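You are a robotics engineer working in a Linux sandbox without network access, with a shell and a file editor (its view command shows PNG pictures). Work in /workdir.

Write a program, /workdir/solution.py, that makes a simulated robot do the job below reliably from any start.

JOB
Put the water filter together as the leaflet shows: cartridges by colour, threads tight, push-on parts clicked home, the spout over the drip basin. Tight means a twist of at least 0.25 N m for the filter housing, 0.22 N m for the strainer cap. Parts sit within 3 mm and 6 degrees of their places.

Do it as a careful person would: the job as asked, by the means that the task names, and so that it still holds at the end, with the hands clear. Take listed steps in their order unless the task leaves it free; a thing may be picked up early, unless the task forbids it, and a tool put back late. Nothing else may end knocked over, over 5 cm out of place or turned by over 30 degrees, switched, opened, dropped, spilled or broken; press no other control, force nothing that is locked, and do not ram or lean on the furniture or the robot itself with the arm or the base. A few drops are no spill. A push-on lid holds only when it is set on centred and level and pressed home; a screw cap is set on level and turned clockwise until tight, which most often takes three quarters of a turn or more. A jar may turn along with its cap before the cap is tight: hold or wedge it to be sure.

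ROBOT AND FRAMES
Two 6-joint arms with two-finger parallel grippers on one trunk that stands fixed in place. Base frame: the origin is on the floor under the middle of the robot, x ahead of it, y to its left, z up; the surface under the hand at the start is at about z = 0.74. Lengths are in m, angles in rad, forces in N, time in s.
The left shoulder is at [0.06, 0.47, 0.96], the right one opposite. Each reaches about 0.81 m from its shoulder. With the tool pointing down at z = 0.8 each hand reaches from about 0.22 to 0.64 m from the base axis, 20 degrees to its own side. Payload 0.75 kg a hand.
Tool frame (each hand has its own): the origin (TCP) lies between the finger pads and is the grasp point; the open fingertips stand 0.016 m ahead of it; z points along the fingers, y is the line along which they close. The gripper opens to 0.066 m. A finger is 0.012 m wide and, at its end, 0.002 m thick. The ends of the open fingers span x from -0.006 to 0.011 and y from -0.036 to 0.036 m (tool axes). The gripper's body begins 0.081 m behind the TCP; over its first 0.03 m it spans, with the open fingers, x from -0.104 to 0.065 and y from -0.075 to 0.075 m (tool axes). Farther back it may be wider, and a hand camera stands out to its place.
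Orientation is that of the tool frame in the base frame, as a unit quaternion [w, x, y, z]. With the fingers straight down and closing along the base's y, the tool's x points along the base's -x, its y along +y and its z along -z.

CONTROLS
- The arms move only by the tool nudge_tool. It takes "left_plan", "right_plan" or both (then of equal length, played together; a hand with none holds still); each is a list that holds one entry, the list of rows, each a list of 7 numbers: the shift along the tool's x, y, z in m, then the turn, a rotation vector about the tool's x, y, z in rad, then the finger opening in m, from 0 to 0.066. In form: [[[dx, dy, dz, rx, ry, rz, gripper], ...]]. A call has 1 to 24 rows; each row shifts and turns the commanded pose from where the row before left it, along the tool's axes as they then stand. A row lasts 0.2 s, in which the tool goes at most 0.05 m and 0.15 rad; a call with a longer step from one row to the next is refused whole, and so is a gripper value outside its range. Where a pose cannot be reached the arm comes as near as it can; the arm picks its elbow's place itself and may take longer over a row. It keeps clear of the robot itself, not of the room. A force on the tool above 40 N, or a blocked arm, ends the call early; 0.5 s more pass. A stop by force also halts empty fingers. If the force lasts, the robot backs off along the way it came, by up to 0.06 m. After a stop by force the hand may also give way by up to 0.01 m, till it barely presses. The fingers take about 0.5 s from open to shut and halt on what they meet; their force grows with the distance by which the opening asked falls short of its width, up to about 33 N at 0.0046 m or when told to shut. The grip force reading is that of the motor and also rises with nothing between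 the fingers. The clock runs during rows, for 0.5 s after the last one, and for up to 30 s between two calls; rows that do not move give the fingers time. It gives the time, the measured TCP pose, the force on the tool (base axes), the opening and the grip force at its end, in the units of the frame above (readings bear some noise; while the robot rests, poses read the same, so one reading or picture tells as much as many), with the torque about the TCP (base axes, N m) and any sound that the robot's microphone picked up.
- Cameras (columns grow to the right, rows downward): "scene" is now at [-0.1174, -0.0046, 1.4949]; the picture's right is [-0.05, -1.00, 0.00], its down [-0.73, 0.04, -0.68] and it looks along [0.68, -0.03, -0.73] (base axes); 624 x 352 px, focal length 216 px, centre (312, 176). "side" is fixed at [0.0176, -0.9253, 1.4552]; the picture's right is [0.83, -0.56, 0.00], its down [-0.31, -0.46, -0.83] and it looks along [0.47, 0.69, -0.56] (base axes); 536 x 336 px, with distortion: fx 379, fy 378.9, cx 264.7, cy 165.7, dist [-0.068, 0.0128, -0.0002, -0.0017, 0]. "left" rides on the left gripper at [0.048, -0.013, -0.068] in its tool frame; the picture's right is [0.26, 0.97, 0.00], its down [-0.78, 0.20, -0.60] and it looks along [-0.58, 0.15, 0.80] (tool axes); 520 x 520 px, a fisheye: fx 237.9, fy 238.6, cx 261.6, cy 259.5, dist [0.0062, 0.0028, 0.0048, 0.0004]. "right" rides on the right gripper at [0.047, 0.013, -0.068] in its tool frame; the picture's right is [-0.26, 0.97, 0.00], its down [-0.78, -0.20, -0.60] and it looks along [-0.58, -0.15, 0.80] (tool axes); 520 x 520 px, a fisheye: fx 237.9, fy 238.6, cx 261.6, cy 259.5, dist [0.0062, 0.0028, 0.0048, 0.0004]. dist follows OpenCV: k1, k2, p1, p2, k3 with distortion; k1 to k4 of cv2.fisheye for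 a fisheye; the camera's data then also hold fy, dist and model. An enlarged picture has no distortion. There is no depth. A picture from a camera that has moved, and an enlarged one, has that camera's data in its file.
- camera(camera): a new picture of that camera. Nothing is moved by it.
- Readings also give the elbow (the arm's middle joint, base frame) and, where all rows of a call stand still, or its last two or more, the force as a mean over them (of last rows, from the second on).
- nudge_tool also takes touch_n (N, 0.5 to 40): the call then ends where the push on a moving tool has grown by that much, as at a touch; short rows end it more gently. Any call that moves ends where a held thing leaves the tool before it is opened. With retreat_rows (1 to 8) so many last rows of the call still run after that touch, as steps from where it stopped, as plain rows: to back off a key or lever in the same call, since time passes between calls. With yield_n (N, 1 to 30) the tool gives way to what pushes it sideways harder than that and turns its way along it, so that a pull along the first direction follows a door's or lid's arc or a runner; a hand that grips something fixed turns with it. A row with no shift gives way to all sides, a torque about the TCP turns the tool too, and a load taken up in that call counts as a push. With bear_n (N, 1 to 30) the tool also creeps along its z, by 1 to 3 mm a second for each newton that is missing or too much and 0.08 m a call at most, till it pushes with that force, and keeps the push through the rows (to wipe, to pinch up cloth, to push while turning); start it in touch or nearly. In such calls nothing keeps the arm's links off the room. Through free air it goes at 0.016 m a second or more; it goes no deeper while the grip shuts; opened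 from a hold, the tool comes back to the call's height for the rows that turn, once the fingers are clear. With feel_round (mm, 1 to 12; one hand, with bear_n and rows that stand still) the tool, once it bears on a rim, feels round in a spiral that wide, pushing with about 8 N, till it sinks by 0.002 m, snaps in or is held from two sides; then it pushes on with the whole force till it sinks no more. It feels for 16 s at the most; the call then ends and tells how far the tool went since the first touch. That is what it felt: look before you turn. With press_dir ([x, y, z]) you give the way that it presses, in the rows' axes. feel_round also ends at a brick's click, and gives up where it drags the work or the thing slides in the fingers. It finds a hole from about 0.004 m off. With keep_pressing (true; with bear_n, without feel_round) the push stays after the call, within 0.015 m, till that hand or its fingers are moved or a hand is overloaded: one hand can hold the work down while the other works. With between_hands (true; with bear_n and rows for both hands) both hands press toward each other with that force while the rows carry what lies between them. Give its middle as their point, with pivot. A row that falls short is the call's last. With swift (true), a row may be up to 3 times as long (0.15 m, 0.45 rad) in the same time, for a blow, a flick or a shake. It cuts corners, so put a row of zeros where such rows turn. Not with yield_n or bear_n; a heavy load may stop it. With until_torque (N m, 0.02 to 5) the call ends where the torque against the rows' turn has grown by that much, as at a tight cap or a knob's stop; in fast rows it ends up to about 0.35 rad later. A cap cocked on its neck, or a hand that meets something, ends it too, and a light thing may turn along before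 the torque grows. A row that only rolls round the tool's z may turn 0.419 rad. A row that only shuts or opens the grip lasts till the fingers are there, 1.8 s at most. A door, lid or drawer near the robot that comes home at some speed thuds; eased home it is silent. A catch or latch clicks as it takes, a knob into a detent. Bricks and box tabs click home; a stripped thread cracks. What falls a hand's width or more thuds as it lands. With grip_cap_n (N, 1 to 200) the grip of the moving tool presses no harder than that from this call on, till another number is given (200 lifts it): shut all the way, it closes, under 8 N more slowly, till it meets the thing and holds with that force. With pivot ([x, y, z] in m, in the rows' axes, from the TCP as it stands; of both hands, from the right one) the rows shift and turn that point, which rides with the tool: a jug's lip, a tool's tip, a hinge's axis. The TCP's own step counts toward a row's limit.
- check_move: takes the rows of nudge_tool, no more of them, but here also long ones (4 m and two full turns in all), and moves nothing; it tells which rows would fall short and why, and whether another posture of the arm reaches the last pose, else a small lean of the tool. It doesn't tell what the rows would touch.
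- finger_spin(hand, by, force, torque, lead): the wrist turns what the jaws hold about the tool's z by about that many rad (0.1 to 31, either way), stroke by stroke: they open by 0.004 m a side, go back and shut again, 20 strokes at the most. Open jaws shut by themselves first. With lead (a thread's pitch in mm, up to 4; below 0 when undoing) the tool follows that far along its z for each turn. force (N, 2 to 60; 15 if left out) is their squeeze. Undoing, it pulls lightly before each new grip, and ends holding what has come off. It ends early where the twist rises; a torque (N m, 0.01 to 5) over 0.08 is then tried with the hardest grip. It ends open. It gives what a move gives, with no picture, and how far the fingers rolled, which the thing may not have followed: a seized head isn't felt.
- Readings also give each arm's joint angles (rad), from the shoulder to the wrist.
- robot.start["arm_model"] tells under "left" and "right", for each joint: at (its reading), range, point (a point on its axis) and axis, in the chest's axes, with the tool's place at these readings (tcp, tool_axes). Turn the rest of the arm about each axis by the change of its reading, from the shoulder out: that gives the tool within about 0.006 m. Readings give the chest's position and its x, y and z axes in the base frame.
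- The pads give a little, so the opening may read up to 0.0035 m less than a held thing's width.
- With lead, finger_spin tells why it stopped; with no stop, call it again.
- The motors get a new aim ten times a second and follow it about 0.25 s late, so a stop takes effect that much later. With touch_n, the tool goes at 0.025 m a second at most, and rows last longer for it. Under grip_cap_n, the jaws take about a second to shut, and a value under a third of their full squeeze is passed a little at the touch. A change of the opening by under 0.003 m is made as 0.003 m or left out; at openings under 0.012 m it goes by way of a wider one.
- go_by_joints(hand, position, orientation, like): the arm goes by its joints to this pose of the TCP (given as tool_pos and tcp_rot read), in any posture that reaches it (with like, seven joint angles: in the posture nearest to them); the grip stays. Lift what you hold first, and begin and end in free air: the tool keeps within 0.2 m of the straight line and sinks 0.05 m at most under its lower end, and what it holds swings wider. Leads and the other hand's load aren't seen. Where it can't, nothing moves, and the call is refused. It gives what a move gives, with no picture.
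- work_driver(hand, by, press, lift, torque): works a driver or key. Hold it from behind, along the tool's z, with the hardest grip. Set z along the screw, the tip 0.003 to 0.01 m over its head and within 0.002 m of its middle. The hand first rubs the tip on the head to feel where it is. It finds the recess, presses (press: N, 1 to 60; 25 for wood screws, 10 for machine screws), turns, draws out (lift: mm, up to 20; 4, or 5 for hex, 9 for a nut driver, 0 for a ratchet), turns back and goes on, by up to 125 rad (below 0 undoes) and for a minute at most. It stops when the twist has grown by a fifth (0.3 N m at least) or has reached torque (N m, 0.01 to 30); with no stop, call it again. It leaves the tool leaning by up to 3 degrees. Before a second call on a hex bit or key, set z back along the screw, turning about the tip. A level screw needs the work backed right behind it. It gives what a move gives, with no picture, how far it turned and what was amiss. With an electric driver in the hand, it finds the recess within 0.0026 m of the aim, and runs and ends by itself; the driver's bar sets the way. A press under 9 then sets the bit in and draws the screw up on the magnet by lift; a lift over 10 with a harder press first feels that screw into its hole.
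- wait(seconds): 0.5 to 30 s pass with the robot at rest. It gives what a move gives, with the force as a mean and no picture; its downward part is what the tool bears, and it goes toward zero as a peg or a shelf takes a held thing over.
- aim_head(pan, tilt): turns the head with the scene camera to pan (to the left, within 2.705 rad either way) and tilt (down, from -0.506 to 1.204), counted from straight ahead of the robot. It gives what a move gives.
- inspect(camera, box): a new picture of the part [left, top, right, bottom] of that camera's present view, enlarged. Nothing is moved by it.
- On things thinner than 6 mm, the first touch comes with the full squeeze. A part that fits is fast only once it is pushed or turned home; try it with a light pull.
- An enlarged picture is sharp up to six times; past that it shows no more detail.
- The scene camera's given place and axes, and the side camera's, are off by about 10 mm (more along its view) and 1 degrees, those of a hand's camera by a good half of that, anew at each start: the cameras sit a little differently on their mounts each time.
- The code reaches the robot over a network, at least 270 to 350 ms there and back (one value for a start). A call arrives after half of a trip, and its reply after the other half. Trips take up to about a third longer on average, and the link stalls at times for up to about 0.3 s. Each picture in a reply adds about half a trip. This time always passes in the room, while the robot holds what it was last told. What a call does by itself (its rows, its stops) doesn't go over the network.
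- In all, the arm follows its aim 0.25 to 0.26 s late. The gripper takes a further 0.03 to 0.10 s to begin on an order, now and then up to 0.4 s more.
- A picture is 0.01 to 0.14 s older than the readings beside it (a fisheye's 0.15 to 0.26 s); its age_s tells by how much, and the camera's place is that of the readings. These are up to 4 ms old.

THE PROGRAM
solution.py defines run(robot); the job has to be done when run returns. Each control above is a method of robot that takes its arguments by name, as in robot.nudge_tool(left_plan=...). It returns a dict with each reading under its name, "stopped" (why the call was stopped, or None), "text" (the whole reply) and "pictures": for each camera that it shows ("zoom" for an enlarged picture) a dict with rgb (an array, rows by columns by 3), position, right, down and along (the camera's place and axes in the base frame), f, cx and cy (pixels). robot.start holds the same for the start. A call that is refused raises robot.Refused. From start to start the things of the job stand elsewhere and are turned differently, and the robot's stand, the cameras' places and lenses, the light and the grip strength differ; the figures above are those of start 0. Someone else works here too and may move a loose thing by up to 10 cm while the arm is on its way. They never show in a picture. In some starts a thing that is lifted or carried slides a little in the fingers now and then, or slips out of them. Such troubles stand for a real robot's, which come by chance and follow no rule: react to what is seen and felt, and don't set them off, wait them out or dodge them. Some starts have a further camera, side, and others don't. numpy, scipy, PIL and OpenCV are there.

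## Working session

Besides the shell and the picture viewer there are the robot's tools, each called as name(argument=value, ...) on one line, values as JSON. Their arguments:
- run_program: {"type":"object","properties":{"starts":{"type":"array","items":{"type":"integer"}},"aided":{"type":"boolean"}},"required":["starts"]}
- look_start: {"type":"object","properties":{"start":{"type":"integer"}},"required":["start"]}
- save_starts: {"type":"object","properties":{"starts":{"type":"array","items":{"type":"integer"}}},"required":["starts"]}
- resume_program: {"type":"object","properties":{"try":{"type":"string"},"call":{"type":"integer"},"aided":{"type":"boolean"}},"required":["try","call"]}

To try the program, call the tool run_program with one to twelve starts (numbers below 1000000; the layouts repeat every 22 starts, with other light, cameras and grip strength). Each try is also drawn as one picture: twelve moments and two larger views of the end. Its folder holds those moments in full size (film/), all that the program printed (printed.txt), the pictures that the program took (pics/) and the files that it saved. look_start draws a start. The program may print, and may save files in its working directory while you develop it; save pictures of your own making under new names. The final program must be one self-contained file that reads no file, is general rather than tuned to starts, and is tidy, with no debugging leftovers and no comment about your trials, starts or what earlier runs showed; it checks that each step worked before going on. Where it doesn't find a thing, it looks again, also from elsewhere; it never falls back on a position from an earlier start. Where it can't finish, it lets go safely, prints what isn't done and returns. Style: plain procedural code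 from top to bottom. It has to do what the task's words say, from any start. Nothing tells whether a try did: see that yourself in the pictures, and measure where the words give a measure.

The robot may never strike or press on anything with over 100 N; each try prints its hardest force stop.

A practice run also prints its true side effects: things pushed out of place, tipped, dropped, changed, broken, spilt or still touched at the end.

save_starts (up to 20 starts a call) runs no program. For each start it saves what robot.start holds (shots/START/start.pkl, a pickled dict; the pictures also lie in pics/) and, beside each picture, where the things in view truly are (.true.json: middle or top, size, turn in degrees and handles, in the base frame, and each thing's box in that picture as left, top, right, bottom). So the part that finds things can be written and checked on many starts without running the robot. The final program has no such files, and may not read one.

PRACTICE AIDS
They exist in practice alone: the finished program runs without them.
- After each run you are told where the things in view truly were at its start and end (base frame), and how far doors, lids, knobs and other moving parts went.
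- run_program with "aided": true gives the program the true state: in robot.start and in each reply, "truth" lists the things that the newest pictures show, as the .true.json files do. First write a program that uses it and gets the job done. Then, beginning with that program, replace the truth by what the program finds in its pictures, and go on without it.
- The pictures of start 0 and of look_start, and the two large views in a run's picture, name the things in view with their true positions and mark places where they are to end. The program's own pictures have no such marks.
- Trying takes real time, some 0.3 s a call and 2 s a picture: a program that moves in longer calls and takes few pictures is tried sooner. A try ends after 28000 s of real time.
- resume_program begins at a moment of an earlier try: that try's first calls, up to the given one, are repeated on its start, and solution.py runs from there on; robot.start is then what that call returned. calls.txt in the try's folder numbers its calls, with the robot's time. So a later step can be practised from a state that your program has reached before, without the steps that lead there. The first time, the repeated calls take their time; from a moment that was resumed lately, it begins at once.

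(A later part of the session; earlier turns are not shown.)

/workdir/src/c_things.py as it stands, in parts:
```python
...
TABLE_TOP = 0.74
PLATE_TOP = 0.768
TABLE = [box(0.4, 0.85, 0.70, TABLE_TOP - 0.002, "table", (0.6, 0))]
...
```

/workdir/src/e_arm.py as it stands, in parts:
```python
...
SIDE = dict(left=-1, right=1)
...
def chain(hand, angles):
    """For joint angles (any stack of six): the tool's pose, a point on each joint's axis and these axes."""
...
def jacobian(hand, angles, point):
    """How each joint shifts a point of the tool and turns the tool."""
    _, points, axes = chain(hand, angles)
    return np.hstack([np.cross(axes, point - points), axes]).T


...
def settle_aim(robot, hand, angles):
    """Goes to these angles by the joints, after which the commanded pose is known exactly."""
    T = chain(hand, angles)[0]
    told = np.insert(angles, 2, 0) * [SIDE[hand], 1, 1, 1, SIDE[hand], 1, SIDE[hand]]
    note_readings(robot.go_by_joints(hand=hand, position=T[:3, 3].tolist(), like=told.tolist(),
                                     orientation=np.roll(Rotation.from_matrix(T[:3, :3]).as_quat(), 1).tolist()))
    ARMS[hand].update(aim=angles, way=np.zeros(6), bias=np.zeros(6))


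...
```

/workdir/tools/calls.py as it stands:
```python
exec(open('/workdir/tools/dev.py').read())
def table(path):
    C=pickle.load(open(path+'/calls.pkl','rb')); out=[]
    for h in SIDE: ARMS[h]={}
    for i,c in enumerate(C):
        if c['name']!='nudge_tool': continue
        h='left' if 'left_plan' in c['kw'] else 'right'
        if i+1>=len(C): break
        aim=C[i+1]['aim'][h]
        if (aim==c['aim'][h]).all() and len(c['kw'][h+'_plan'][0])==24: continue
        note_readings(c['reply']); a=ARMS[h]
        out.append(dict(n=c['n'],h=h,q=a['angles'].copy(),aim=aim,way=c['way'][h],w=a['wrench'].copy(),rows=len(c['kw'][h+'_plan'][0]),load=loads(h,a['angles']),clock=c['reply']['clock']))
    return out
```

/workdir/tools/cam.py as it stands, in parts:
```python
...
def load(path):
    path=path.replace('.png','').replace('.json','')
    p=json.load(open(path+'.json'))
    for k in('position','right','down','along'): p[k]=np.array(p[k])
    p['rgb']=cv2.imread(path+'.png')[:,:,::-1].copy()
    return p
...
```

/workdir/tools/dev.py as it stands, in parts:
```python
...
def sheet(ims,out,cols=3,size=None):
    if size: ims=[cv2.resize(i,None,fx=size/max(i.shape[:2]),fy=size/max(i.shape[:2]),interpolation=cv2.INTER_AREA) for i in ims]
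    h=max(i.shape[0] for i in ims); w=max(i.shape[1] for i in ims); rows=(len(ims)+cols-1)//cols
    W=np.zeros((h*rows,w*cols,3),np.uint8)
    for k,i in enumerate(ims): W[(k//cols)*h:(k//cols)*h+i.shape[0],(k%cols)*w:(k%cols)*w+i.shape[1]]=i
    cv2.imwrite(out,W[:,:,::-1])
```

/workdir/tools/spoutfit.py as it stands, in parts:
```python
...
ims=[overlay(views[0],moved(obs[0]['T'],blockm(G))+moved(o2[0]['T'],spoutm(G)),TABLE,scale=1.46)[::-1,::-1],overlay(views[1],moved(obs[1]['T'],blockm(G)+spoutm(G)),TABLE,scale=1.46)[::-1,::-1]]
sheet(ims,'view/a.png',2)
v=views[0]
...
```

```bash
cd /workdir && grep -v "  fit " runs/012_start0/log.txt | cut -c1-260; echo; echo ======; cut -c1-420 runs/012_start1/log.txt | grep -v "  fit "
```

```text
base True [ 0.5559 -0.0272  0.768 ] -0.22973601593137052
left True 8 rms [0.2 0.2 0.2 0.2 0.2 0.2] off [-0.2 -0.2  0.4 -0.5 -0.1  0.7] stand [-1.  -3.6 -6.1]
right True 8 rms [0.3 0.7 0.4 0.2 0.3 0.2] off [-0.1  0.3 -0.2  0.2  0.7 -3.7] stand [ -2.8 -10.   -4.3]
parts 16
== checkpoint 45 calibrated clock 102.0
ring right width 0.058 lean 30 via None
   located    est [-199.4 -250.3  -14.1] [ 0.3 -0.3] true [-196.8 -246.4   31. ] tilt 0 yaw -88 diff [ -2.7  -3.9 -45.1]
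   lifted     [55] at [-199.6 -248.8   26.4] [-0.1 -0.6] gap 33.3 F [ 0.4 -0.6 -4.5] M [ 0.12 -0.02  0.02]
   held       est [-199.6 -248.8   26.4] [-0.1 -0.6] true [-196.8 -246.4   32. ] tilt 0 yaw -88 diff [-2.8 -2.4 -5.6]
   hover      est [-0.  -0.4 47.8] [-0.1  0. ] true [ 2.2  1.4 51. ] tilt 1 yaw -19 diff [-2.3 -1.9 -3.2]
   seat seen off [-0.5 -0.7  2.4]
   trim [-0.  -1.2 -1.5 -0.7  6.8  0.9]
   hover      est [-0.5  0.5 43. ] [-0.2 -0.1] true [ 1.2  2.4 47. ] tilt 1 yaw -19 diff [-1.7 -1.9 -4. ]
   seat seen off [-0.5 -0.6  2.5]
   trim [-0.3 -0.1 -1.4  5.5  7.3 -0. ]
== checkpoint 71 hover ring clock 140.9
   h 33.0     [72] at [ 1.2 -0.5 39.7] [-0.2 -0.2] gap 33.3 F [-0.3 -0.3  1.3] M [-0.1   0.08 -0.08]
   h 26.4     [73] at [ 1.1 -0.4 33.5] [-0.  -0.3] gap 55.9 F [-3.  -1.7  2.1] M [ 0.13  0.01 -0.07]
   h 19.8     [74] at [ 2.1 -0.7 28.4] [-0.3 -0.1] gap 56.8 F [1.5 0.6 2.6] M [-0.04  0.04  0.01]
   h 13.2     [75] at [ 1.  -0.5 19.1] [-0.2 -0.2] gap 56.8 F [-2.6 -2.9  2. ] M [ 0.04 -0.08 -0.03]
   h 6.6      [76] at [ 0.4 -0.5 15. ] [ 0.1 -0.1] gap 56.8 F [-2.8 -3.6  3.6] M [-0.1   0.2  -0.05]
   h 0.0      [77] at [ 1.4 -0.  11.6] [-0.2 -0.4] gap 56.8 F [-3.7 -4.4  5.9] M [-0.12  0.18 -0.04]
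   h -4.0     [78] at [ 2.1  0.7 10.7] [-0.7 -0.7] gap 56.8 F [-3.4 -5.8  6.7] M [-0.1   0.09  0.09]
   down       est [ 2.1  0.7 10.7] [-0.7 -0.7] true [ 3.2  1.4 17. ] tilt 18 yaw -17 diff [-1.1 -0.7 -6.3]
== checkpoint 79 down ring clock 153.4
   end        est [ 2.1  0.7 10.7] [-0.7 -0.7] true [ 0.2 -0.6  8. ] tilt 0 yaw -16 diff [1.9 1.3 2.7]
== checkpoint 84 done clock 158.5
ring right width 0.058 lean 15 via None
   located    est [-197.3 -327.8  -14.3] [ 0.1 -0.4] true [-195.5 -325.4   31. ] tilt 0 yaw -89 diff [ -1.8  -2.4 -45.3]
   lifted     [94] at [-198.  -327.6   24.7] [ 0.2 -0.1] gap 32.5 F [-1.6 -0.6 -4.4] M [ 0.03 -0.05  0.01]
   held       est [-198.  -327.6   24.7] [ 0.2 -0.1] true [-195.5 -325.4   31. ] tilt 0 yaw -89 diff [-2.5 -2.2 -6.3]
   hover      est [  2.4 -86.2  48.9] [-0.3  0.1] true [  4.6 -84.6  54. ] tilt 0 yaw -11 diff [-2.2 -1.6 -5.1]
   seat seen off [-0.3 -0.4  1.4]
   trim [ 0.1 -0.2 -1.  -1.8  4.   0.1]
   hover      est [ -0.4 -85.7  41.5] [-0.2 -0.1] true [  1.6 -83.6  48. ] tilt 0 yaw -11 diff [-2.  -2.1 -6.5]
   seat seen off [ 0.1 -0.2  1.5]
   trim [-1.8 -0.7 -0.2  0.4  8.   2.3]
== checkpoint 109 hover ring clock 198.0
   h 33.0     [110] at [  0.5 -85.7  36.9] [-0.1  0.3] gap 32.5 F [-1.4 -0.1  2.4] M [-0.06  0.06 -0.05]
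   h 26.4     [111] at [ -1.1 -84.9  27.3] [0.5 0.3] gap 56.6 F [ 0.4 -0.8  1.3] M [-0.06  0.14  0.04]
   h 19.8     [112] at [ -0.5 -84.8  24.5] [0.1 0. ] gap 57.3 F [0.7 1.1 2.6] M [-0.09  0.08  0.  ]
   h 13.2     [113] at [ -0.8 -84.7  18. ] [0.1 0. ] gap 57.3 F [2.3 1.6 2.3] M [-0.13  0.08 -0.01]
   h 6.6      [114] at [  0.3 -84.6  13.5] [-0. -0.] gap 57.1 F [-0.5  0.5  3.9] M [-0.17  0.03 -0.06]
   h 0.0      [115] at [  1.2 -85.1   6.5] [-0.1  0. ] gap 57.3 F [3.2 2.5 3.7] M [-0.06  0.09  0.01]
   h -4.0     [116] at [  1.2 -84.8   5.7] [-0.1  0. ] gap 57.0 F [-0.8 -1.8  8.2] M [-0.11  0.23  0.06]
   down       est [  1.2 -84.8   5.7] [-0.1  0. ] true [  2.6 -83.6  16. ] tilt 17 yaw -15 diff [ -1.4  -1.2 -10.3]
== checkpoint 117 down ring clock 209.7
   end        est [ -0.5 -86.8   3.6] [-0.   0.2] true [  1.6 -85.6   8. ] tilt 0 yaw -12 diff [-2.1 -1.2 -4.4]
== checkpoint 122 done clock 214.7
ring right width 0.058 lean 0 via [ 0.27  -0.09   0.742]
   located    est [-194.4 -405.1  -14.4] [ 0.2 -0.2] true [-195.1 -405.4   31. ] tilt 0 yaw -89 diff [  0.8   0.3 -45.4]
   lifted     [129] at [-198.4 -408.2   23.9] [ 0.8 -0.4] gap 32.5 F [-1.5 -0.2 -4.2] M [-0.06 -0.09  0.03]
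   held       est [-198.4 -408.2   23.9] [ 0.8 -0.4] true [-195.1 -405.4   31. ] tilt 0 yaw -89 diff [-3.2 -2.9 -7.1]
   over       est [-283.7  -63.7   12.9] [0.1 0.2] true [-280.5  -60.7   21. ] tilt 1 yaw -41 diff [-3.2 -3.  -8.1]
   near       [134] at [-284.5  -63.5  -18.9] [-0.3 -0.2] gap 32.5 F [1.1 0.  2.6] M [-0.06  0.05  0.07]
   down       [135] at [-287.5  -65.1  -29.4] [0.1 0.4] gap 32.5 F [-0.9 -3.   3. ] M [ 0.1  -0.03  0.02]
   set down   est [-287.7  -63.   -31.7] [0.3 0.5] true [-284.5  -61.7  -26. ] tilt 0 yaw -41 diff [-3.2 -1.2 -5.7]
no plan
== checkpoint 139 done clock 243.9

======
base True [ 0.5597 -0.0145  0.768 ] -0.014892239911533317
left True 8 rms [0.2 0.3 0.4 0.4 0.2 0.2] off [ 0.1  0.  -0.1 -1.8  1.4  0.9] stand [ 7.2 12.7 -3.5]
right True 8 rms [0.2 0.4 0.2 0.3 0.3 0.2] off [ 0.1  0.3 -0.5  0.8 -0.9 -0.1] stand [-3.2  1.2 -4.1]
parts 16
== checkpoint 45 calibrated clock 101.7
sediment left width 0.035 lean 23 via None
   located    est [ 69.6 289.3  10.8] [-1.2  1.1] true [ 66.2 291.5  53. ] tilt 0 yaw 176 diff [  3.3  -2.2 -42.2]
   lifted     [53] at [ 69.1 290.1  48.1] [-1.1  0.9] gap 33.4 F [ 0.9  1.5 -5.4] M [-0.04 -0.11 -0.02]
   held       est [ 67.5 291.4  50.3] [-1.3  0. ] true [ 66.2 291.5  54. ] tilt 0 yaw 176 diff [ 1.3 -0.1 -3.7]
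   hover      est [ 1.4 83.5 91.9] [-0.6  0.2] true [ 2.3 84.5 97. ] tilt 1 yaw 161 diff [-0.9 -1.  -5.1]
   seat seen off [ 0.3 -0.5  1.2]
   trim [ 1.6 -0.7  0.5 -6.6 -4.  -1. ]
   hover      est [-1.  85.4 82.5] [-0.6 -0.1] true [ 0.3 86.5 88. ] tilt 1 yaw 161 diff [-1.3 -1.  -5.5]
   seat seen off [ 0.2 -0.3  1.3]
   trim [ 1.7 -0.3  1.8 -7.5 -4.2  0.2]
== checkpoint 68 hover sediment clock 136.7
   h 20.0     [69] at [ 0.  85.8 77.9] [-0.4 -0. ] gap 33.4 F [ 3.4 -3.4  2.2] M [ 0.04 -0.05 -0.03]
   h 16.0     [70] at [ 0.3 86.  76.7] [-0.5  0. ] gap 33.4 F [ 1.7 -0.2  1.7] M [ 0.04  0.03 -0.04]
   h 12.0     [71] at [ 0.6 86.1 70.2] [-0.4  0.1] gap 33.4 F [ 2.7 -3.6  1.5] M [0.07 0.03 0.09]
   h 8.0      [72] at [ 0.3 86.1 67.3] [-0.5  0.2] gap 33.4 F [0.1 0.1 2.6] M [0.08 0.06 0.02]
   h 4.0      [73] at [ 0.7 85.8 62.6] [-0.1  0.1] gap 33.4 F [-10.8   8.4   0.1] M [-0.07 -0.06  0.03]
   h 0.0      [74] at [ 1.7 85.2 60. ] [-0.6  0.4] gap 33.4 F [ 7.4 -6.1  5.8] M [ 0.23  0.14 -0.05]
   h -4.0     [75] at [ 1.8 85.1 60. ] [-0.6  0.4] gap 33.4 F [ 1.6 -1.5  6.9] M [0.18 0.17 0.  ]
   down       est [ 1.8 85.1 60. ] [-0.6  0.4] true [ 2.3 86.5 65. ] tilt 1 yaw 161 diff [-0.5 -1.4 -5. ]
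   [77] nudge_tool {'bear_n': 25, 'feel_round': 3, 'press_dir': [0.38879307451503486, 0.014949834876522895, 0.9212038035344355]} | left joints allow a turn about the tool's z of: [2.967, -2.967] / the left tool went since the first touch: [-0.0007, 0.0009, -0.0002]
   pressed    [77] at [ 1.4 86.  59.7] [-2.5  1.6] gap 33.4 F [-0.18 -0.79  9.99] M [0.16 0.04 0.13]
   pressed    est [ 1.4 86.  59.7] [-2.5  1.6] true [ 1.3 86.5 65. ] tilt 0 yaw 159 diff [ 0.1 -0.5 -5.3]
== checkpoint 78 down sediment clock 164.6
   end        est [ 1.4 86.  59.7] [-2.5  1.6] true [ 1.3 86.5 65. ] tilt 0 yaw 159 diff [ 0.1 -0.5 -5.3]
== checkpoint 83 done clock 170.4
gauze left width 0.016 lean 23 via None
not found
== checkpoint 86 done clock 176.7
cap right width 0.035 lean 23 via None
   located    est [-252.1    5.5  -19. ] [-0.   0.2] true [-250.7   11.4   27. ] tilt 1 yaw -65 diff [ -1.4  -5.9 -46. ]
   lifted     [96] at [-253.1    7.4   21.6] [-0.8  0.5] gap 33.9 F [ 0.5 -0.9 -4.2] M [ 0.11 -0.04  0.  ]
   held       est [-252.4    9.1   22.2] [0.2 2.6] true [-250.7   11.4   27. ] tilt 1 yaw -65 diff [-1.8 -2.3 -4.8]
   hover      est [-86.1  27.5  65.2] [ 0.1 -0.8] true [-84.7  28.5  70. ] tilt 3 yaw -101 diff [-1.4 -1.  -4.8]
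   seat seen off [-0.9 -0.2  0.6]
   trim [ 1.1  0.3  2.4  0.8 -3.  -3.2]
   hover      est [-88.5  24.6  51.3] [-0.4  0.1] true [-86.7  25.5  55. ] tilt 3 yaw -100 diff [-1.8 -0.9 -3.7]
   seat seen off [-0.7 -0.6  0.4]
   trim [ 0.5  0.1  0.6 -4.2  7.3 -1. ]
== checkpoint 111 hover cap clock 218.6
   h 25.0     [112] at [-88.7  24.3  49.9] [-0.5  0. ] gap 33.9 F [-8.4 -9.8  0.4] M [ 0.02 -0.07  0.06]
   h 20.0     [113] at [-88.6  24.6  44.5] [-0.4  0.2] gap 33.9 F [-7.7 -9.3  2.3] M [-0.1   0.08  0.02]
   h 15.0     [114] at [-87.8  25.6  41.7] [-0.8 -0.3] gap 33.9 F [0.1 2.3 2.4] M [-0.1   0.09 -0.05]
   h 10.0     [115] at [-87.6  25.7  37.5] [-0.8 -0.3] gap 33.9 F [0.5 1.8 3. ] M [-0.07  0.12 -0.05]
   h 5.0      [116] at [-86.9  24.8  31.5] [-0.9 -0.2] gap 33.9 F [1.2 1.7 3.5] M [-0.07  0.07 -0.04]
   h 0.0      [117] at [-86.4  25.2  30.4] [-0.8 -0.4] gap 34.2 F [-8.5 -8.8  5.5] M [-0.05  0.04  0.01]
   h -4.0     [118] at [-86.3  25.4  30.3] [-0.8 -0.6] gap 34.1 F [-10.5 -10.5  10.6] M [ 0.02  0.11 -0.07]
   down       est [-86.3  25.4  30.3] [-0.8 -0.6] true [-84.7  26.5  35. ] tilt 0 yaw -102 diff [-1.6 -1.1 -4.7]
== checkpoint 119 down cap clock 229.8
   end        est [-87.6  24.5  29.9] [-0.3 -0.4] true [-84.7  26.5  35. ] tilt 0 yaw -102 diff [-2.9 -2.  -5.1]
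== checkpoint 124 done clock 236.2
knob right width 0.032 lean 8 via None
   located    est [  13.4 -444.5  -23.6] [0.1 0.5] true [  11.4 -441.5   24. ] tilt 0 yaw 28 diff [  1.9  -3.  -47.6]
   lifted     [132] at [  12.7 -443.6   16.7] [0.5 0.4] gap 30.4 F [-0.5 -0.3 -4.8] M [ 0.03 -0.09 -0.08]
   held       est [  14.4 -444.1   16. ] [-1.2  0.3] true [  12.4 -441.5   24. ] tilt 0 yaw 28 diff [ 2.  -2.6 -8. ]
   hover      est [-86.3 -86.4  36.4] [-0.2 -0.6] true [-85.7 -84.5  45. ] tilt 1 yaw 70 diff [-0.6 -1.9 -8.6]
   seat seen off [-0.3 -0.3  0.6]
   trim [-0.3 -1.5 -0.2  1.4  4.   0.3]
   hover      est [-86.4 -84.1  28.9] [-0.4 -0.5] true [-85.7 -82.5  37. ] tilt 2 yaw 69 diff [-0.8 -1.6 -8.1]
   seat seen off [-0.6 -0.6  0.9]
   trim [-0.6 -0.6  0.1  4.5  4.3 -1.1]
== checkpoint 147 hover knob clock 272.0
   h 12.0     [148] at [-86.8 -84.2  25.2] [-0.  -0.2] gap 30.4 F [-1.  -1.5  1.2] M [-0.09 -0.01 -0.04]
   h 8.0      [149] at [-86.1 -83.6  21.4] [-0.1 -0.2] gap 30.4 F [-0.6  1.2  2.9] M [-0.1   0.03 -0.08]
   h 4.0      [150] at [-85.6 -84.7  17.3] [-0.  -0.2] gap 30.4 F [-3.5 -1.8  2.6] M [-0.09  0.02 -0.07]
   h 0.0      [151] at [-85.2 -84.6  13.6] [-0.  -0.2] gap 30.4 F [-0.8 -0.2  2.8] M [-0.07  0.05 -0.09]
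   h -4.0     [152] at [-85.1 -84.5  10.3] [-0.1 -0.2] gap 30.4 F [1.3 1.3 2.6] M [-0.03  0.03 -0.03]
   down       est [-85.1 -84.5  10.3] [-0.1 -0.2] true [-84.7 -83.5  19. ] tilt 2 yaw 69 diff [-0.4 -1.  -8.7]
   [154] nudge_tool {'bear_n': 25, 'feel_round': 3, 'press_dir': [0.08411136956955319, 0.003202151240542541, 0.9964512149305488]} | right joints allow a turn about the tool's z of: [3.142, -2.793] / the right tool went since the first touch: [-0.0006, -0.0007, -0.0004]
   pressed    [154] at [-85.2 -85.1   9.9] [-1.2 -1.4] gap 30.3 F [-1.82 -1.93 10.14] M [0.05 0.05 0.08]
   pressed    est [-85.2 -85.1   9.9] [-1.2 -1.4] true [-84.7 -83.5  18. ] tilt 1 yaw 67 diff [-0.6 -1.5 -8.1]
== checkpoint 155 down knob clock 297.4
   end        est [-85.2 -85.1   9.9] [-1.2 -1.4] true [-84.7 -83.5  18. ] tilt 0 yaw 67 diff [-0.6 -1.5 -8.1]
== checkpoint 160 done clock 303.4
```

```bash
cd /workdir && for s in 2 3 8; do echo ====== $s; grep -v "  fit " runs/012_start$s/log.txt | grep -v -E "checkpoint|trim|lifted|seat seen" | sed -e "s/'press_dir.*\]}//" -e 's/joints allow a turn about the tool.s z of: [^/]*\///' | cut -c1-330; done
```

```text
====== 2
base True [ 0.5578 -0.0768  0.768 ] 0.06865110795400824
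left True 8 rms [0.1 0.2 0.3 0.2 0.2 0.2] off [-0.2  0.2  0.1  0.3  1.8  0.4] stand [ 4.  -5.7 -4.4]
right True 8 rms [0.2 0.6 0.1 0.2 0.4 0.2] off [-0.3  0.4 -0.2  1.2  1.2 -1.2] stand [  2.  -10.5  -2.9]
parts 16
carbon left width 0.035 lean 45 via None
   located    est [ 55.  424.8   9.4] [0.4 1.3] true [ 60.7 420.6  54. ] tilt 0 yaw -97 diff [ -5.7   4.2 -44.6]
   held       est [ 54.9 425.2  48. ] [1.  2.5] true [ 60.7 420.6  54. ] tilt 0 yaw -97 diff [-5.7  4.6 -6. ]
   hover      est [ 1.  -0.4 90.8] [ 0.  -0.9] true [ 5.2 -0.3 96. ] tilt 2 yaw 150 diff [-4.1 -0.1 -5.2]
   hover      est [-0.8 -1.  81. ] [-2.3  3.1] true [ 2.2 -0.3 87. ] tilt 3 yaw 150 diff [-3.  -0.7 -6. ]
   h 20.0     [71] at [ 0.3 -0.9 79.7] [-0.2 -0.1] gap 32.8 F [-7.4  9.   1.1] M [ 0.17  0.02 -0.05]
   h 16.0     [72] at [-0.4 -2.5 77.7] [-0.2  0.4] gap 32.8 F [ 14.7 -15.2  -1.6] M [0.07 0.04 0.06]
   h 12.0     [73] at [-0.1 -1.2 74.3] [-0.1  0.4] gap 32.8 F [ 4.1 -4.3 -3.5] M [-0.05 -0.17  0.04]
   h 8.0      [74] at [-0.3 -0.8 66.9] [-0.2  0.3] gap 32.8 F [ 3.8 -3.7  1.9] M [ 0.07  0.   -0.02]
   h 4.0      [75] at [-0.4 -0.9 64.5] [-0.1  0.2] gap 32.8 F [ 0.5 -0.6  2.7] M [ 0.05  0.1  -0.03]
   h 0.0      [76] at [-0.1 -0.8 60.3] [-0.1  0.2] gap 32.8 F [-4.2  5.2  3.1] M [ 0.14  0.15 -0.01]
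   h -4.0     [77] at [ 0.6 -1.5 59.9] [-0.3  0.4] gap 32.8 F [-0.5  0.1  3.9] M [ 0.18  0.18 -0.04]
   down       est [ 0.6 -1.5 59.9] [-0.3  0.4] true [ 3.2 -0.3 66. ] tilt 3 yaw 150 diff [-2.6 -1.2 -6.1]
   [79] nudge_tool {'bear_n': 25, 'feel_round': 3,  | left hand out of reach, approached as far as the arm can: row 3 (row 3: joint 2 at its end (1 is at the shoulder); short by 0.0 m and 0.0 rad) / left  the left tool went since the first touch: [0.0022, -0.0026, -0.0015] / stops so far: 1, the hardest at 40 N / stopped in row 
   pressed    [79] at [ 4.5 -6.1 58.1] [-0.8  1.1] gap 31.6 F [-0.64  0.59  9.05] M [0.12 0.08 0.  ]
   pressed    est [ 4.5 -6.1 58.1] [-0.8  1.1] true [ 5.2 -1.3 65. ] tilt 1 yaw 150 diff [-0.7 -4.8 -6.9]
   end        est [-0.7  0.9 59.4] [-0.9  0.6] true [ 4.2 -1.3 65. ] tilt 0 yaw 150 diff [-4.9  2.2 -5.6]
housing left width 0.038 lean 30 via None
   located    est [193.3 466.3  -5.8] [-57.3   2.2] true [197.7 467.4  35. ] tilt 89 yaw 85 diff [ -4.5  -1.1 -40.8]
   held       est [193.7 469.5  29.8] [-57.3   0. ] true [197.7 467.4  36. ] tilt 90 yaw 71 diff [-4.   2.1 -6.2]
   hover      est [  1.1   0.2 180.9] [-0.5 -0.5] true [  7.2  -1.3 188. ] tilt 0 yaw 115 diff [-6.1  1.5 -7.1]
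   hover      est [ -1.9  -1.8 170.7] [0.8 0.9] true [  4.2  -3.3 178. ] tilt 1 yaw 115 diff [-6.   1.5 -7.3]
   h 98.0     [110] at [ -0.5  -0.7 168.4] [-0.4  0.4] gap 36.7 F [-8.3  6.6 -0.3] M [ 0.09  0.09 -0.05]
   h 78.4     [111] at [ -0.7  -1.7 150.2] [-0.5  0.6] gap 36.7 F [ 1.9 -1.1  2.5] M [ 0.08  0.1  -0.08]
   h 58.8     [112] at [ -0.1  -0.3 129.3] [-0.9 -0.1] gap 36.7 F [-3.   2.   2.2] M [ 0.07  0.01 -0.11]
   h 39.2     [113] at [ -0.7  -0.6 112.3] [-0.5  0.2] gap 36.7 F [-0.1  0.5  2.3] M [ 0.06  0.07 -0.04]
   h 19.6     [114] at [-0.4 -1.  88.3] [-0.1 -0.1] gap 36.3 F [-5.3  4.4  2.5] M [ 0.11  0.12 -0.03]
   h 0.0      [115] at [ 1.1 -2.4 79.4] [-0.5  1. ] gap 36.3 F [-1.2  1.6  4.7] M [ 0.13  0.28 -0.08]
   h -4.0     [116] at [ 2.1 -3.3 79.2] [-0.6  1.4] gap 36.3 F [-0.4  0.5  6.7] M [ 0.08  0.41 -0.06]
   down       est [ 2.1 -3.3 79.2] [-0.6  1.4] true [ 9.2 -3.3 87. ] tilt 1 yaw 119 diff [-7.1  0.  -7.8]
   end        est [ 5.6 -1.  80. ] [0.4 0.2] true [11.2 -4.3 86. ] tilt 1 yaw 119 diff [-5.6  3.3 -6. ]
====== 3
base True [0.5671 0.0412 0.768 ] 0.7468667534871374
left True 8 rms [0.2 0.3 0.2 0.3 0.3 0.2] off [ 1.1  0.1  0.3 -1.7  0.5 -0. ] stand [ 5.1  9.5 -2.6]
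right True 8 rms [0.2 0.4 0.3 0.3 0.3 0.3] off [ 0.8  0.1 -0.1  0.4  0.4 -0.3] stand [15.   2.2 -3.2]
parts 16
basin right width 0.058 lean 8 via None
   located    est [  33.5 -377.   -21.4] [-0.  -0.2] true [  30.  -381.8   21. ] tilt 0 yaw -98 diff [  3.4   4.8 -42.4]
   held       est [  32.5 -375.5   17.3] [ 0.2 -0.3] true [  30.  -381.8   21. ] tilt 0 yaw -98 diff [ 2.5  6.3 -3.7]
   hover      est [ -71.1 -182.7   24.4] [0.3 0.1] true [ -71.5 -184.5   29. ] tilt 1 yaw 179 diff [ 0.4  1.8 -4.6]
   hover      est [ -69.2 -182.2   18.5] [0.6 0.7] true [ -69.5 -184.5   23. ] tilt 1 yaw 179 diff [ 0.2  2.3 -4.5]
   h 3.5      [69] at [ -70.9 -182.6   14.4] [-0.2  0. ] gap 56.7 F [-8.2 -5.5  1.6] M [-0.06  0.05 -0.02]
   h 0.0      [70] at [ -70.1 -181.6   12.3] [-0.4 -0.2] gap 56.7 F [-5.2 -3.5  1.2] M [-0.08  0.05 -0.04]
   h -4.0     [71] at [ -69.8 -181.2   11.5] [-0.4 -0.3] gap 56.7 F [-6.9 -5.4  5. ] M [-0.19  0.18 -0.1 ]
   down       est [ -69.8 -181.2   11.5] [-0.4 -0.3] true [ -69.5 -183.5   16. ] tilt 0 yaw 179 diff [-0.4  2.3 -4.5]
   [73] nudge_tool {'bear_n': 8, 'feel_round': 3,  | right  the right tool went since the first touch: [0.0002, 0.0, -0.0008]
   pressed    [73] at [ -69.1 -181.3   10.4] [-0.3 -0.4] gap 56.7 F [-3.98 -3.33 10.15] M [ 0.37 -0.18 -0.33]
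   pressed    est [ -69.1 -181.3   10.4] [-0.3 -0.4] true [ -69.5 -183.5   16. ] tilt 0 yaw 179 diff [ 0.3  2.2 -5.6]
   end        est [ -70.3 -181.    10.6] [-0.7 -0.5] true [ -70.5 -183.5   16. ] tilt 0 yaw 179 diff [ 0.1  2.4 -5.4]
grid right width 0.012 lean 8 via None
   located    est [  32.1 -280.2  -20.2] [-0.1 -0.3] true [  31.2 -284.8   21. ] tilt 0 yaw -72 diff [  0.8   4.7 -41.2]
   held       est [  33.  -279.4   16.2] [-2.3 -0.2] true [  31.2 -284.8   21. ] tilt 0 yaw -72 diff [ 1.7  5.5 -4.8]
   hover      est [ -69.7 -180.7   46.4] [ 1. -1.] true [ -68.5 -183.5   50. ] tilt 2 yaw -91 diff [-1.3  2.8 -3.6]
   hover      est [ -71.5 -182.1   34.3] [0.2 0.3] true [ -70.5 -185.5   38. ] tilt 1 yaw -91 diff [-1.   3.4 -3.7]
   h 9.0      [102] at [ -70.2 -180.7   33.4] [-0.1 -0. ] gap 10.5 F [-7.  -6.4  2.2] M [ 0.1  -0.05  0.07]
   h 5.0      [103] at [ -69.5 -179.8   32.6] [-0.4 -0.1] gap 10.5 F [-0.8 -0.7  5.7] M [-0.15  0.02  0.  ]
   h 0.0      [104] at [ -69.1 -179.5   31.7] [-0.7 -0.3] gap 10.7 F [-1.2  0.6 11. ] M [-0.27  0.05 -0.04]
   h -4.0     [105] at [ -68.7 -179.8   29.7] [-0.9 -0.4] gap 10.9 F [-2.2  0.2 13.2] M [-0.46 -0.06  0.1 ]
   down       est [ -68.7 -179.8   29.7] [-0.9 -0.4] true [ -67.4 -182.5   34. ] tilt 6 yaw -92 diff [-1.3  2.7 -4.3]
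   [107] nudge_tool {'bear_n': 8, 'feel_round': 3,  | right  the right tool went since the first touch: [0.0002, 0.0, -0.0035]
   pressed    [107] at [ -68.7 -179.9   25.9] [-0.1  0.1] gap 11.1 F [-2.15 -1.17 10.14] M [-0.24 -0.23  0.04]
   pressed    est [ -68.7 -179.9   25.9] [-0.1  0.1] true [ -67.4 -182.5   32. ] tilt 10 yaw -92 diff [-1.3  2.6 -6.1]
   end        est [ -67.7 -179.9   26.7] [-0.4  0.1] true [ -68.5 -183.5   32. ] tilt 11 yaw -91 diff [ 0.7  3.6 -5.3]
elbow left width 0.035 lean 23 via [0.33   0.03   0.7511]
   located    est [127.9 380.8 -21.3] [-46.7 -32.6] true [133.5 370.9  20. ] tilt 95 yaw 123 diff [ -5.7   9.8 -41.3]
   held       est [126.7 379.9  16. ] [-47.2 -32.1] true [134.5 370.9  20. ] tilt 95 yaw 123 diff [-7.9  8.9 -4. ]
   over       est [-236.2   -9.    23.4] [-55.9  11. ] true [-233.1  -12.1   28. ] tilt 96 yaw 78 diff [-3.1  3.  -4.6]
   near       [131] at [-236.7   -7.6  -10.8] [-55.8  11.8] gap 35.3 F [-2.9  7.2  2.4] M [-0.08 -0.01 -0.07]
   down       [132] at [-236.8   -7.7  -19. ] [-55.8  11.7] gap 35.3 F [-2.7  4.8  2.1] M [ 0.13 -0.01 -0.11]
   set down   est [-236.8   -7.7  -19. ] [-55.8  11.7] true [-230.9   -9.1  -18. ] tilt 96 yaw 80 diff [-5.9  1.3 -1. ]
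elbow right width 0.03 lean 44 via [0.3   0.09  0.758]
   located    est [-233.1  -11.   -22. ] [-56.3   8.5] true [-230.9   -9.1  -18. ] tilt 96 yaw 80 diff [-2.2 -1.9 -4. ]
   held       est [-139.1 -161.7   89.3] [-43.7  37. ] true [-230.9   -9.1  -18. ] tilt 96 yaw 80 diff [  93.8 -151.4  107.3]
no pose
====== 8
base True [0.5609 0.0251 0.768 ] -0.12160304926450011
left True 8 rms [0.2 0.2 0.2 0.3 0.2 0.2] off [-0.4  0.   0.2  1.4 -0.1 -0. ] stand [ 0.6 -5.4 -5.2]
right True 8 rms [0.2 0.5 0.4 0.3 0.2 0.2] off [-0.6  0.2 -0.3  2.5 -2.9  1.5] stand [-10.7 -10.3  -4. ]
parts 16
spout right width 0.01 lean 39 via [ 0.6619 -0.3232  0.756 ]
   located    est [ 105.7 -348.4  -11. ] [-1.1 -3.2] true [ 102.9 -349.5   25.4] tilt 2 yaw -86 diff [  2.9   1.1 -36.4]
   held       est [ 110.6 -346.8   22.9] [-2.1 -3.6] true [ 102.9 -349.5   26.4] tilt 2 yaw -86 diff [ 7.7  2.6 -3.5]
   over       est [ 102.1 -348.1   26.2] [ 1.2 -1.6] true [  99.1 -349.6   34.2] tilt 3 yaw -157 diff [ 3.   1.5 -8. ]
   near       [57] at [ 102.3 -347.2    3.1] [-0.8 -0.2] gap 9.6 F [0.6 1.2 6.7] M [-0.06  0.2  -0.02]
   down       [58] at [ 108.5 -345.7    3.3] [-1.8  0.1] gap 9.6 F [-16.1  -5.2  14.2] M [0.   0.14 0.01]
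   set down   est [ 108.5 -345.7    3.3] [-1.8  0.1] true [ 102.2 -344.4    4. ] tilt 15 yaw -166 diff [ 6.3 -1.3 -0.7]
spout right width 0.01 lean 53 via None
not found
knob right width 0.032 lean 15 via None
   located    est [-268.1  -91.5  -24.1] [-0.3  0.7] true [-271.7  -90.5   24. ] tilt 0 yaw -2 diff [  3.6  -1.  -48.1]
   held       est [-265.6  -87.7   14.9] [-0.9 -2.1] true [-271.7  -90.5   24. ] tilt 0 yaw -2 diff [ 6.1  2.8 -9.1]
   hover      est [-85.7 -83.1  37.3] [ 0.1 -0.4] true [-92.7 -87.1  46. ] tilt 2 yaw -20 diff [ 7.1  4.  -8.7]
   hover      est [-87.  -86.1  29.1] [ 0.2 -0.7] true [-93.7 -89.1  38. ] tilt 2 yaw -21 diff [ 6.7  3.  -8.9]
   h 12.0     [87] at [-88.  -86.9  23.9] [-0.   0.2] gap 30.3 F [3.5 3.1 2.3] M [-0.06  0.09  0.03]
   h 8.0      [88] at [-87.6 -85.5  21.8] [-0.2 -0.4] gap 30.3 F [1.5 1.2 2.1] M [-0.05  0.11 -0.03]
   h 4.0      [89] at [-86.7 -84.5  20.7] [-0.6 -0.5] gap 30.3 F [1.5 0.  3.3] M [-0.08  0.11 -0.03]
   h 0.0      [90] at [-85.5 -84.9  17. ] [-0.8 -0.4] gap 30.3 F [-4.  -3.   2.8] M [-0.03  0.   -0.05]
   h -4.0     [91] at [-85.6 -85.2  11.9] [-0.8 -0.5] gap 30.3 F [0.4 0.3 2.4] M [-0.01  0.09  0.01]
   down       est [-85.6 -85.2  11.9] [-0.8 -0.5] true [-92.7 -88.1  21. ] tilt 2 yaw -20 diff [ 7.1  2.9 -9.1]
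   [93] nudge_tool {'bear_n': 25, 'feel_round': 3,  | right  the right tool went since the first touch: [-0.0005, -0.0006, -0.0015] / heard: snap / stopped in row 3 (right hand): it sank and bears again, or is held from two sides; the commanded pose is now the measured one
   pressed    [93] at [-85.1 -84.3   7.5] [-2.4 -2.4] gap 30.3 F [-0.82 -1.07 10.14] M [ 0.3  -0.08  0.  ]
   pressed    est [-85.1 -84.3   7.5] [-2.4 -2.4] true [-92.7 -88.1  17. ] tilt 0 yaw -21 diff [ 7.6  3.8 -9.5]
   end        est [-86.3 -85.7   8.9] [-2.5 -2.3] true [-92.7 -88.1  17. ] tilt 0 yaw -21 diff [ 6.4  2.4 -8.1]
```

```bash
cd /workdir && sed -i 's/^PLATE_TOP = 0.768/PLATE_TOP = 0.774/' src/c_things.py
cat > tools/stiff.py <<'E'
exec(open('/workdir/tools/calls.py').read())
R=[]
for s in (0,1,2,3,8):
    C=pickle.load(open(f'runs/012_start{s}/calls.pkl','rb')); bad={h:False for h in SIDE}; badn=set()
    for c in C:
        for h in SIDE:
            if h+'_plan' in c['kw'] and 'bear_n' in c['kw']: bad[h]=True
            if c['name']=='go_by_joints' and c['kw']['hand']==h: bad[h]=False
            if bad[h]: badn.add((c['n'],h))
    R+=[r for r in table(f'runs/012_start{s}') if (r['n'],r['h']) not in badn and r['rows']<12]
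print(len(R))
tau=np.array([jacobian(r['h'],r['q'],chain(r['h'],r['q'])[0][:3,3]).T@r['w'] for r in R]); d=np.array([r['q']-r['aim'] for r in R]); ld=np.array([r['load'] for r in R])
import matplotlib; matplotlib.use('Agg'); import matplotlib.pyplot as plt
f,ax=plt.subplots(2,3,figsize=(14,8))
for j in range(6):
    A=np.stack([tau[:,j],ld[:,j],np.ones(len(R))],1); c=least_squares(lambda c:(A@c-d[:,j])*1e3,np.zeros(3),loss='soft_l1').x
    print(j,'K',1/c[0],c,'res',np.std(A@c-d[:,j])*1e3)
    ax.flat[j].plot(tau[:,j],(d[:,j]-A[:,1:]@c[1:])*1e3,'.')
plt.savefig('view/a.png',dpi=80)
E
python3 tools/stiff.py
```

```text
284Traceback (most recent call last):
  File "/workdir/tools/stiff.py", line 13, in <module>
    import matplotlib; matplotlib.use('Agg'); import matplotlib.pyplot as plt
    ^^^^^^^^^^^^^^^^^
ModuleNotFoundError: No module named 'matplotlib'
```

```bash
cd /workdir && cat > tools/plot.py <<'E'
import numpy as np,cv2
def scatter(x,y,title='',c=None,size=(460,340)):
    im=np.full((size[1],size[0],3),255,np.uint8); x=np.asarray(x,float); y=np.asarray(y,float)
    X=(x-x.min())/(np.ptp(x)+1e-12)*(size[0]-60)+50; Y=size[1]-25-(y-y.min())/(np.ptp(y)+1e-12)*(size[1]-50)
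    for k,(a,b) in enumerate(zip(X,Y)): cv2.circle(im,(int(a),int(b)),2,(200,0,0) if c is None else [(200,0,0),(0,150,0),(0,0,220),(200,150,0),(150,0,150),(0,160,160)][int(c[k])%6],-1)
    t=lambda s,p: cv2.putText(im,s,p,0,0.42,(0,0,0),1,cv2.LINE_AA)
    t('%.3g'%y.max(),(2,28)); t('%.3g'%y.min(),(2,size[1]-25)); t('%.3g'%x.min(),(45,size[1]-6)); t('%.3g'%x.max(),(size[0]-45,size[1]-6)); t(title,(120,14))
    return im
E
python3 - <<'E'
p='/workdir/tools/stiff.py'; s=open(p).read()
s=s[:s.index('import matplotlib')]+'''from plot import scatter
ims=[]
for j in range(6):
    A=np.stack([tau[:,j],ld[:,j],np.ones(len(R))],1); c=least_squares(lambda c:(A@c-d[:,j])*1e3,np.zeros(3),loss='soft_l1').x
    print(j,'K',1/c[0],c,'res',np.std(A@c-d[:,j])*1e3)
    ims.append(scatter(tau[:,j],(d[:,j]-A[:,1:]@c[1:])*1e3,str(j),[r['way'][j]+1 for r in R]))
sheet(ims,'view/a.png',3)
'''
open(p,'w').write(s)
E
python3 tools/stiff.py
```

```text
284
0 K 284.9536744315048 [ 0.0035  0.     -0.0027] res 41.04210268946547
1 K 298.97984950178136 [0.0033 0.0013 0.0028] res 33.0751169264326
2 K 386.0067508278578 [ 0.0026  0.0031 -0.0012] res 21.478722323258538
3 K 225.0040410544248 [0.0044 0.0149 0.0005] res 17.678595695718506
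4 K 4455.517430330011 [0.0002 0.0058 0.0007] res 17.34106979840815
5 K 27.921851496484184 [ 0.0358 -0.0866 -0.0009] res 25.4458155827802
```

```bash
cd /workdir && python3 - <<'E'
p='/workdir/tools/stiff.py'; s=open(p).read()
s=s.replace("print(len(R))","R=[r for r in R if (abs(r['q']-r['aim'])<[.03,.06,.04,.04,.04,.04]).all()]; print(len(R))")
open(p,'w').write(s)
E
python3 tools/stiff.py; python3 - <<'E'
import pickle
C=pickle.load(open('/workdir/runs/012_start8/calls.pkl','rb'))
c=[c for c in C if c['n']==93][0]; print(c['reply']['text']); print(c['reply'].keys())
E
```

```text
275
0 K 296.93594282211257 [ 0.0034 -0.     -0.0025] res 4.472995081571892
1 K 279.87090213064204 [0.0036 0.0014 0.003 ] res 12.044257765699363
2 K 394.80533932533325 [ 0.0025  0.0032 -0.0018] res 6.450575163386204
3 K 302.3122856918695 [0.0033 0.0135 0.0003] res 4.594316383340876
4 K 3762.453640949506 [ 0.0003  0.0083 -0.0001] res 5.091530101761825
5 K 29.913729140405632 [ 0.0334 -0.0325 -0.0011] res 5.160626910482964
clock: 207.3
left_tool_pos: [0.2693, 0.6199, 1.0954]
left_tcp_rot: [-0.009, -0.302, 0.953, -0.004]
left_ft_force: [1.1, -0.1, 0.5]
left_mean force: [-0.04, -0.14, 0.05]
left_torque: [-0.04, -0.02, -0.02]
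left_finger_gap: 0.0659
left_grasp_force: 0.2
left_joint angles: [-0.623, -0.318, 0.0, 1.784, 0.002, 1.695, -0.009]
left_elbow: [0.03, 0.4481, 1.264]
right_tool_pos: [0.4763, -0.0592, 0.7908]
right_tcp_rot: [0.101, -0.445, 0.89, 0.016]
right_ft_force: [-6.0, -7.1, -2.7]
right_mean force: [-0.82, -1.07, 10.14]
right_torque: [0.3, -0.08, 0.0]
right_finger_gap: 0.0303
right_grasp_force: 33.2
right_joint angles: [0.791, 0.88, 0.0, 1.1, -0.042, 0.96, -0.119]
right_elbow: [0.249, -0.2791, 1.105]
right joints allow a turn about the tool's z of: [3.142, -2.793]
the right tool went since the first touch: [-0.0005, -0.0006, -0.0015]
chest position: [0.0001, 0.0001, 0.9601]
chest axes: [[1.0, 0.0, -0.0001], [0.0, 1.0, -0.0001], [0.0001, 0.0001, 1.0]]
head pan, tilt: [0.0, 0.869]
heard: snap
stopped in row 3 (right hand): it sank and bears again, or is held from two sides; the commanded pose is now the measured one
dict_keys(['stopped', 'text', 'clock', 'left_tool_pos', 'left_tcp_rot', 'left_ft_force', 'left_mean force', 'left_torque', 'left_finger_gap', 'left_grasp_force', 'left_joint angles', 'left_elbow', 'right_tool_pos', 'right_tcp_rot', 'right_ft_force', 'right_mean force', 'right_torque', 'right_finger_gap', 'right_grasp_force', 'right_joint angles', 'right_elbow', "right joints allow a turn about the tool's z of", 'the right tool went since the first touch', 'chest position', 'chest axes', 'head pan, tilt', 'heard', 'stopped in row 3 (right hand)', 'truth'])
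```

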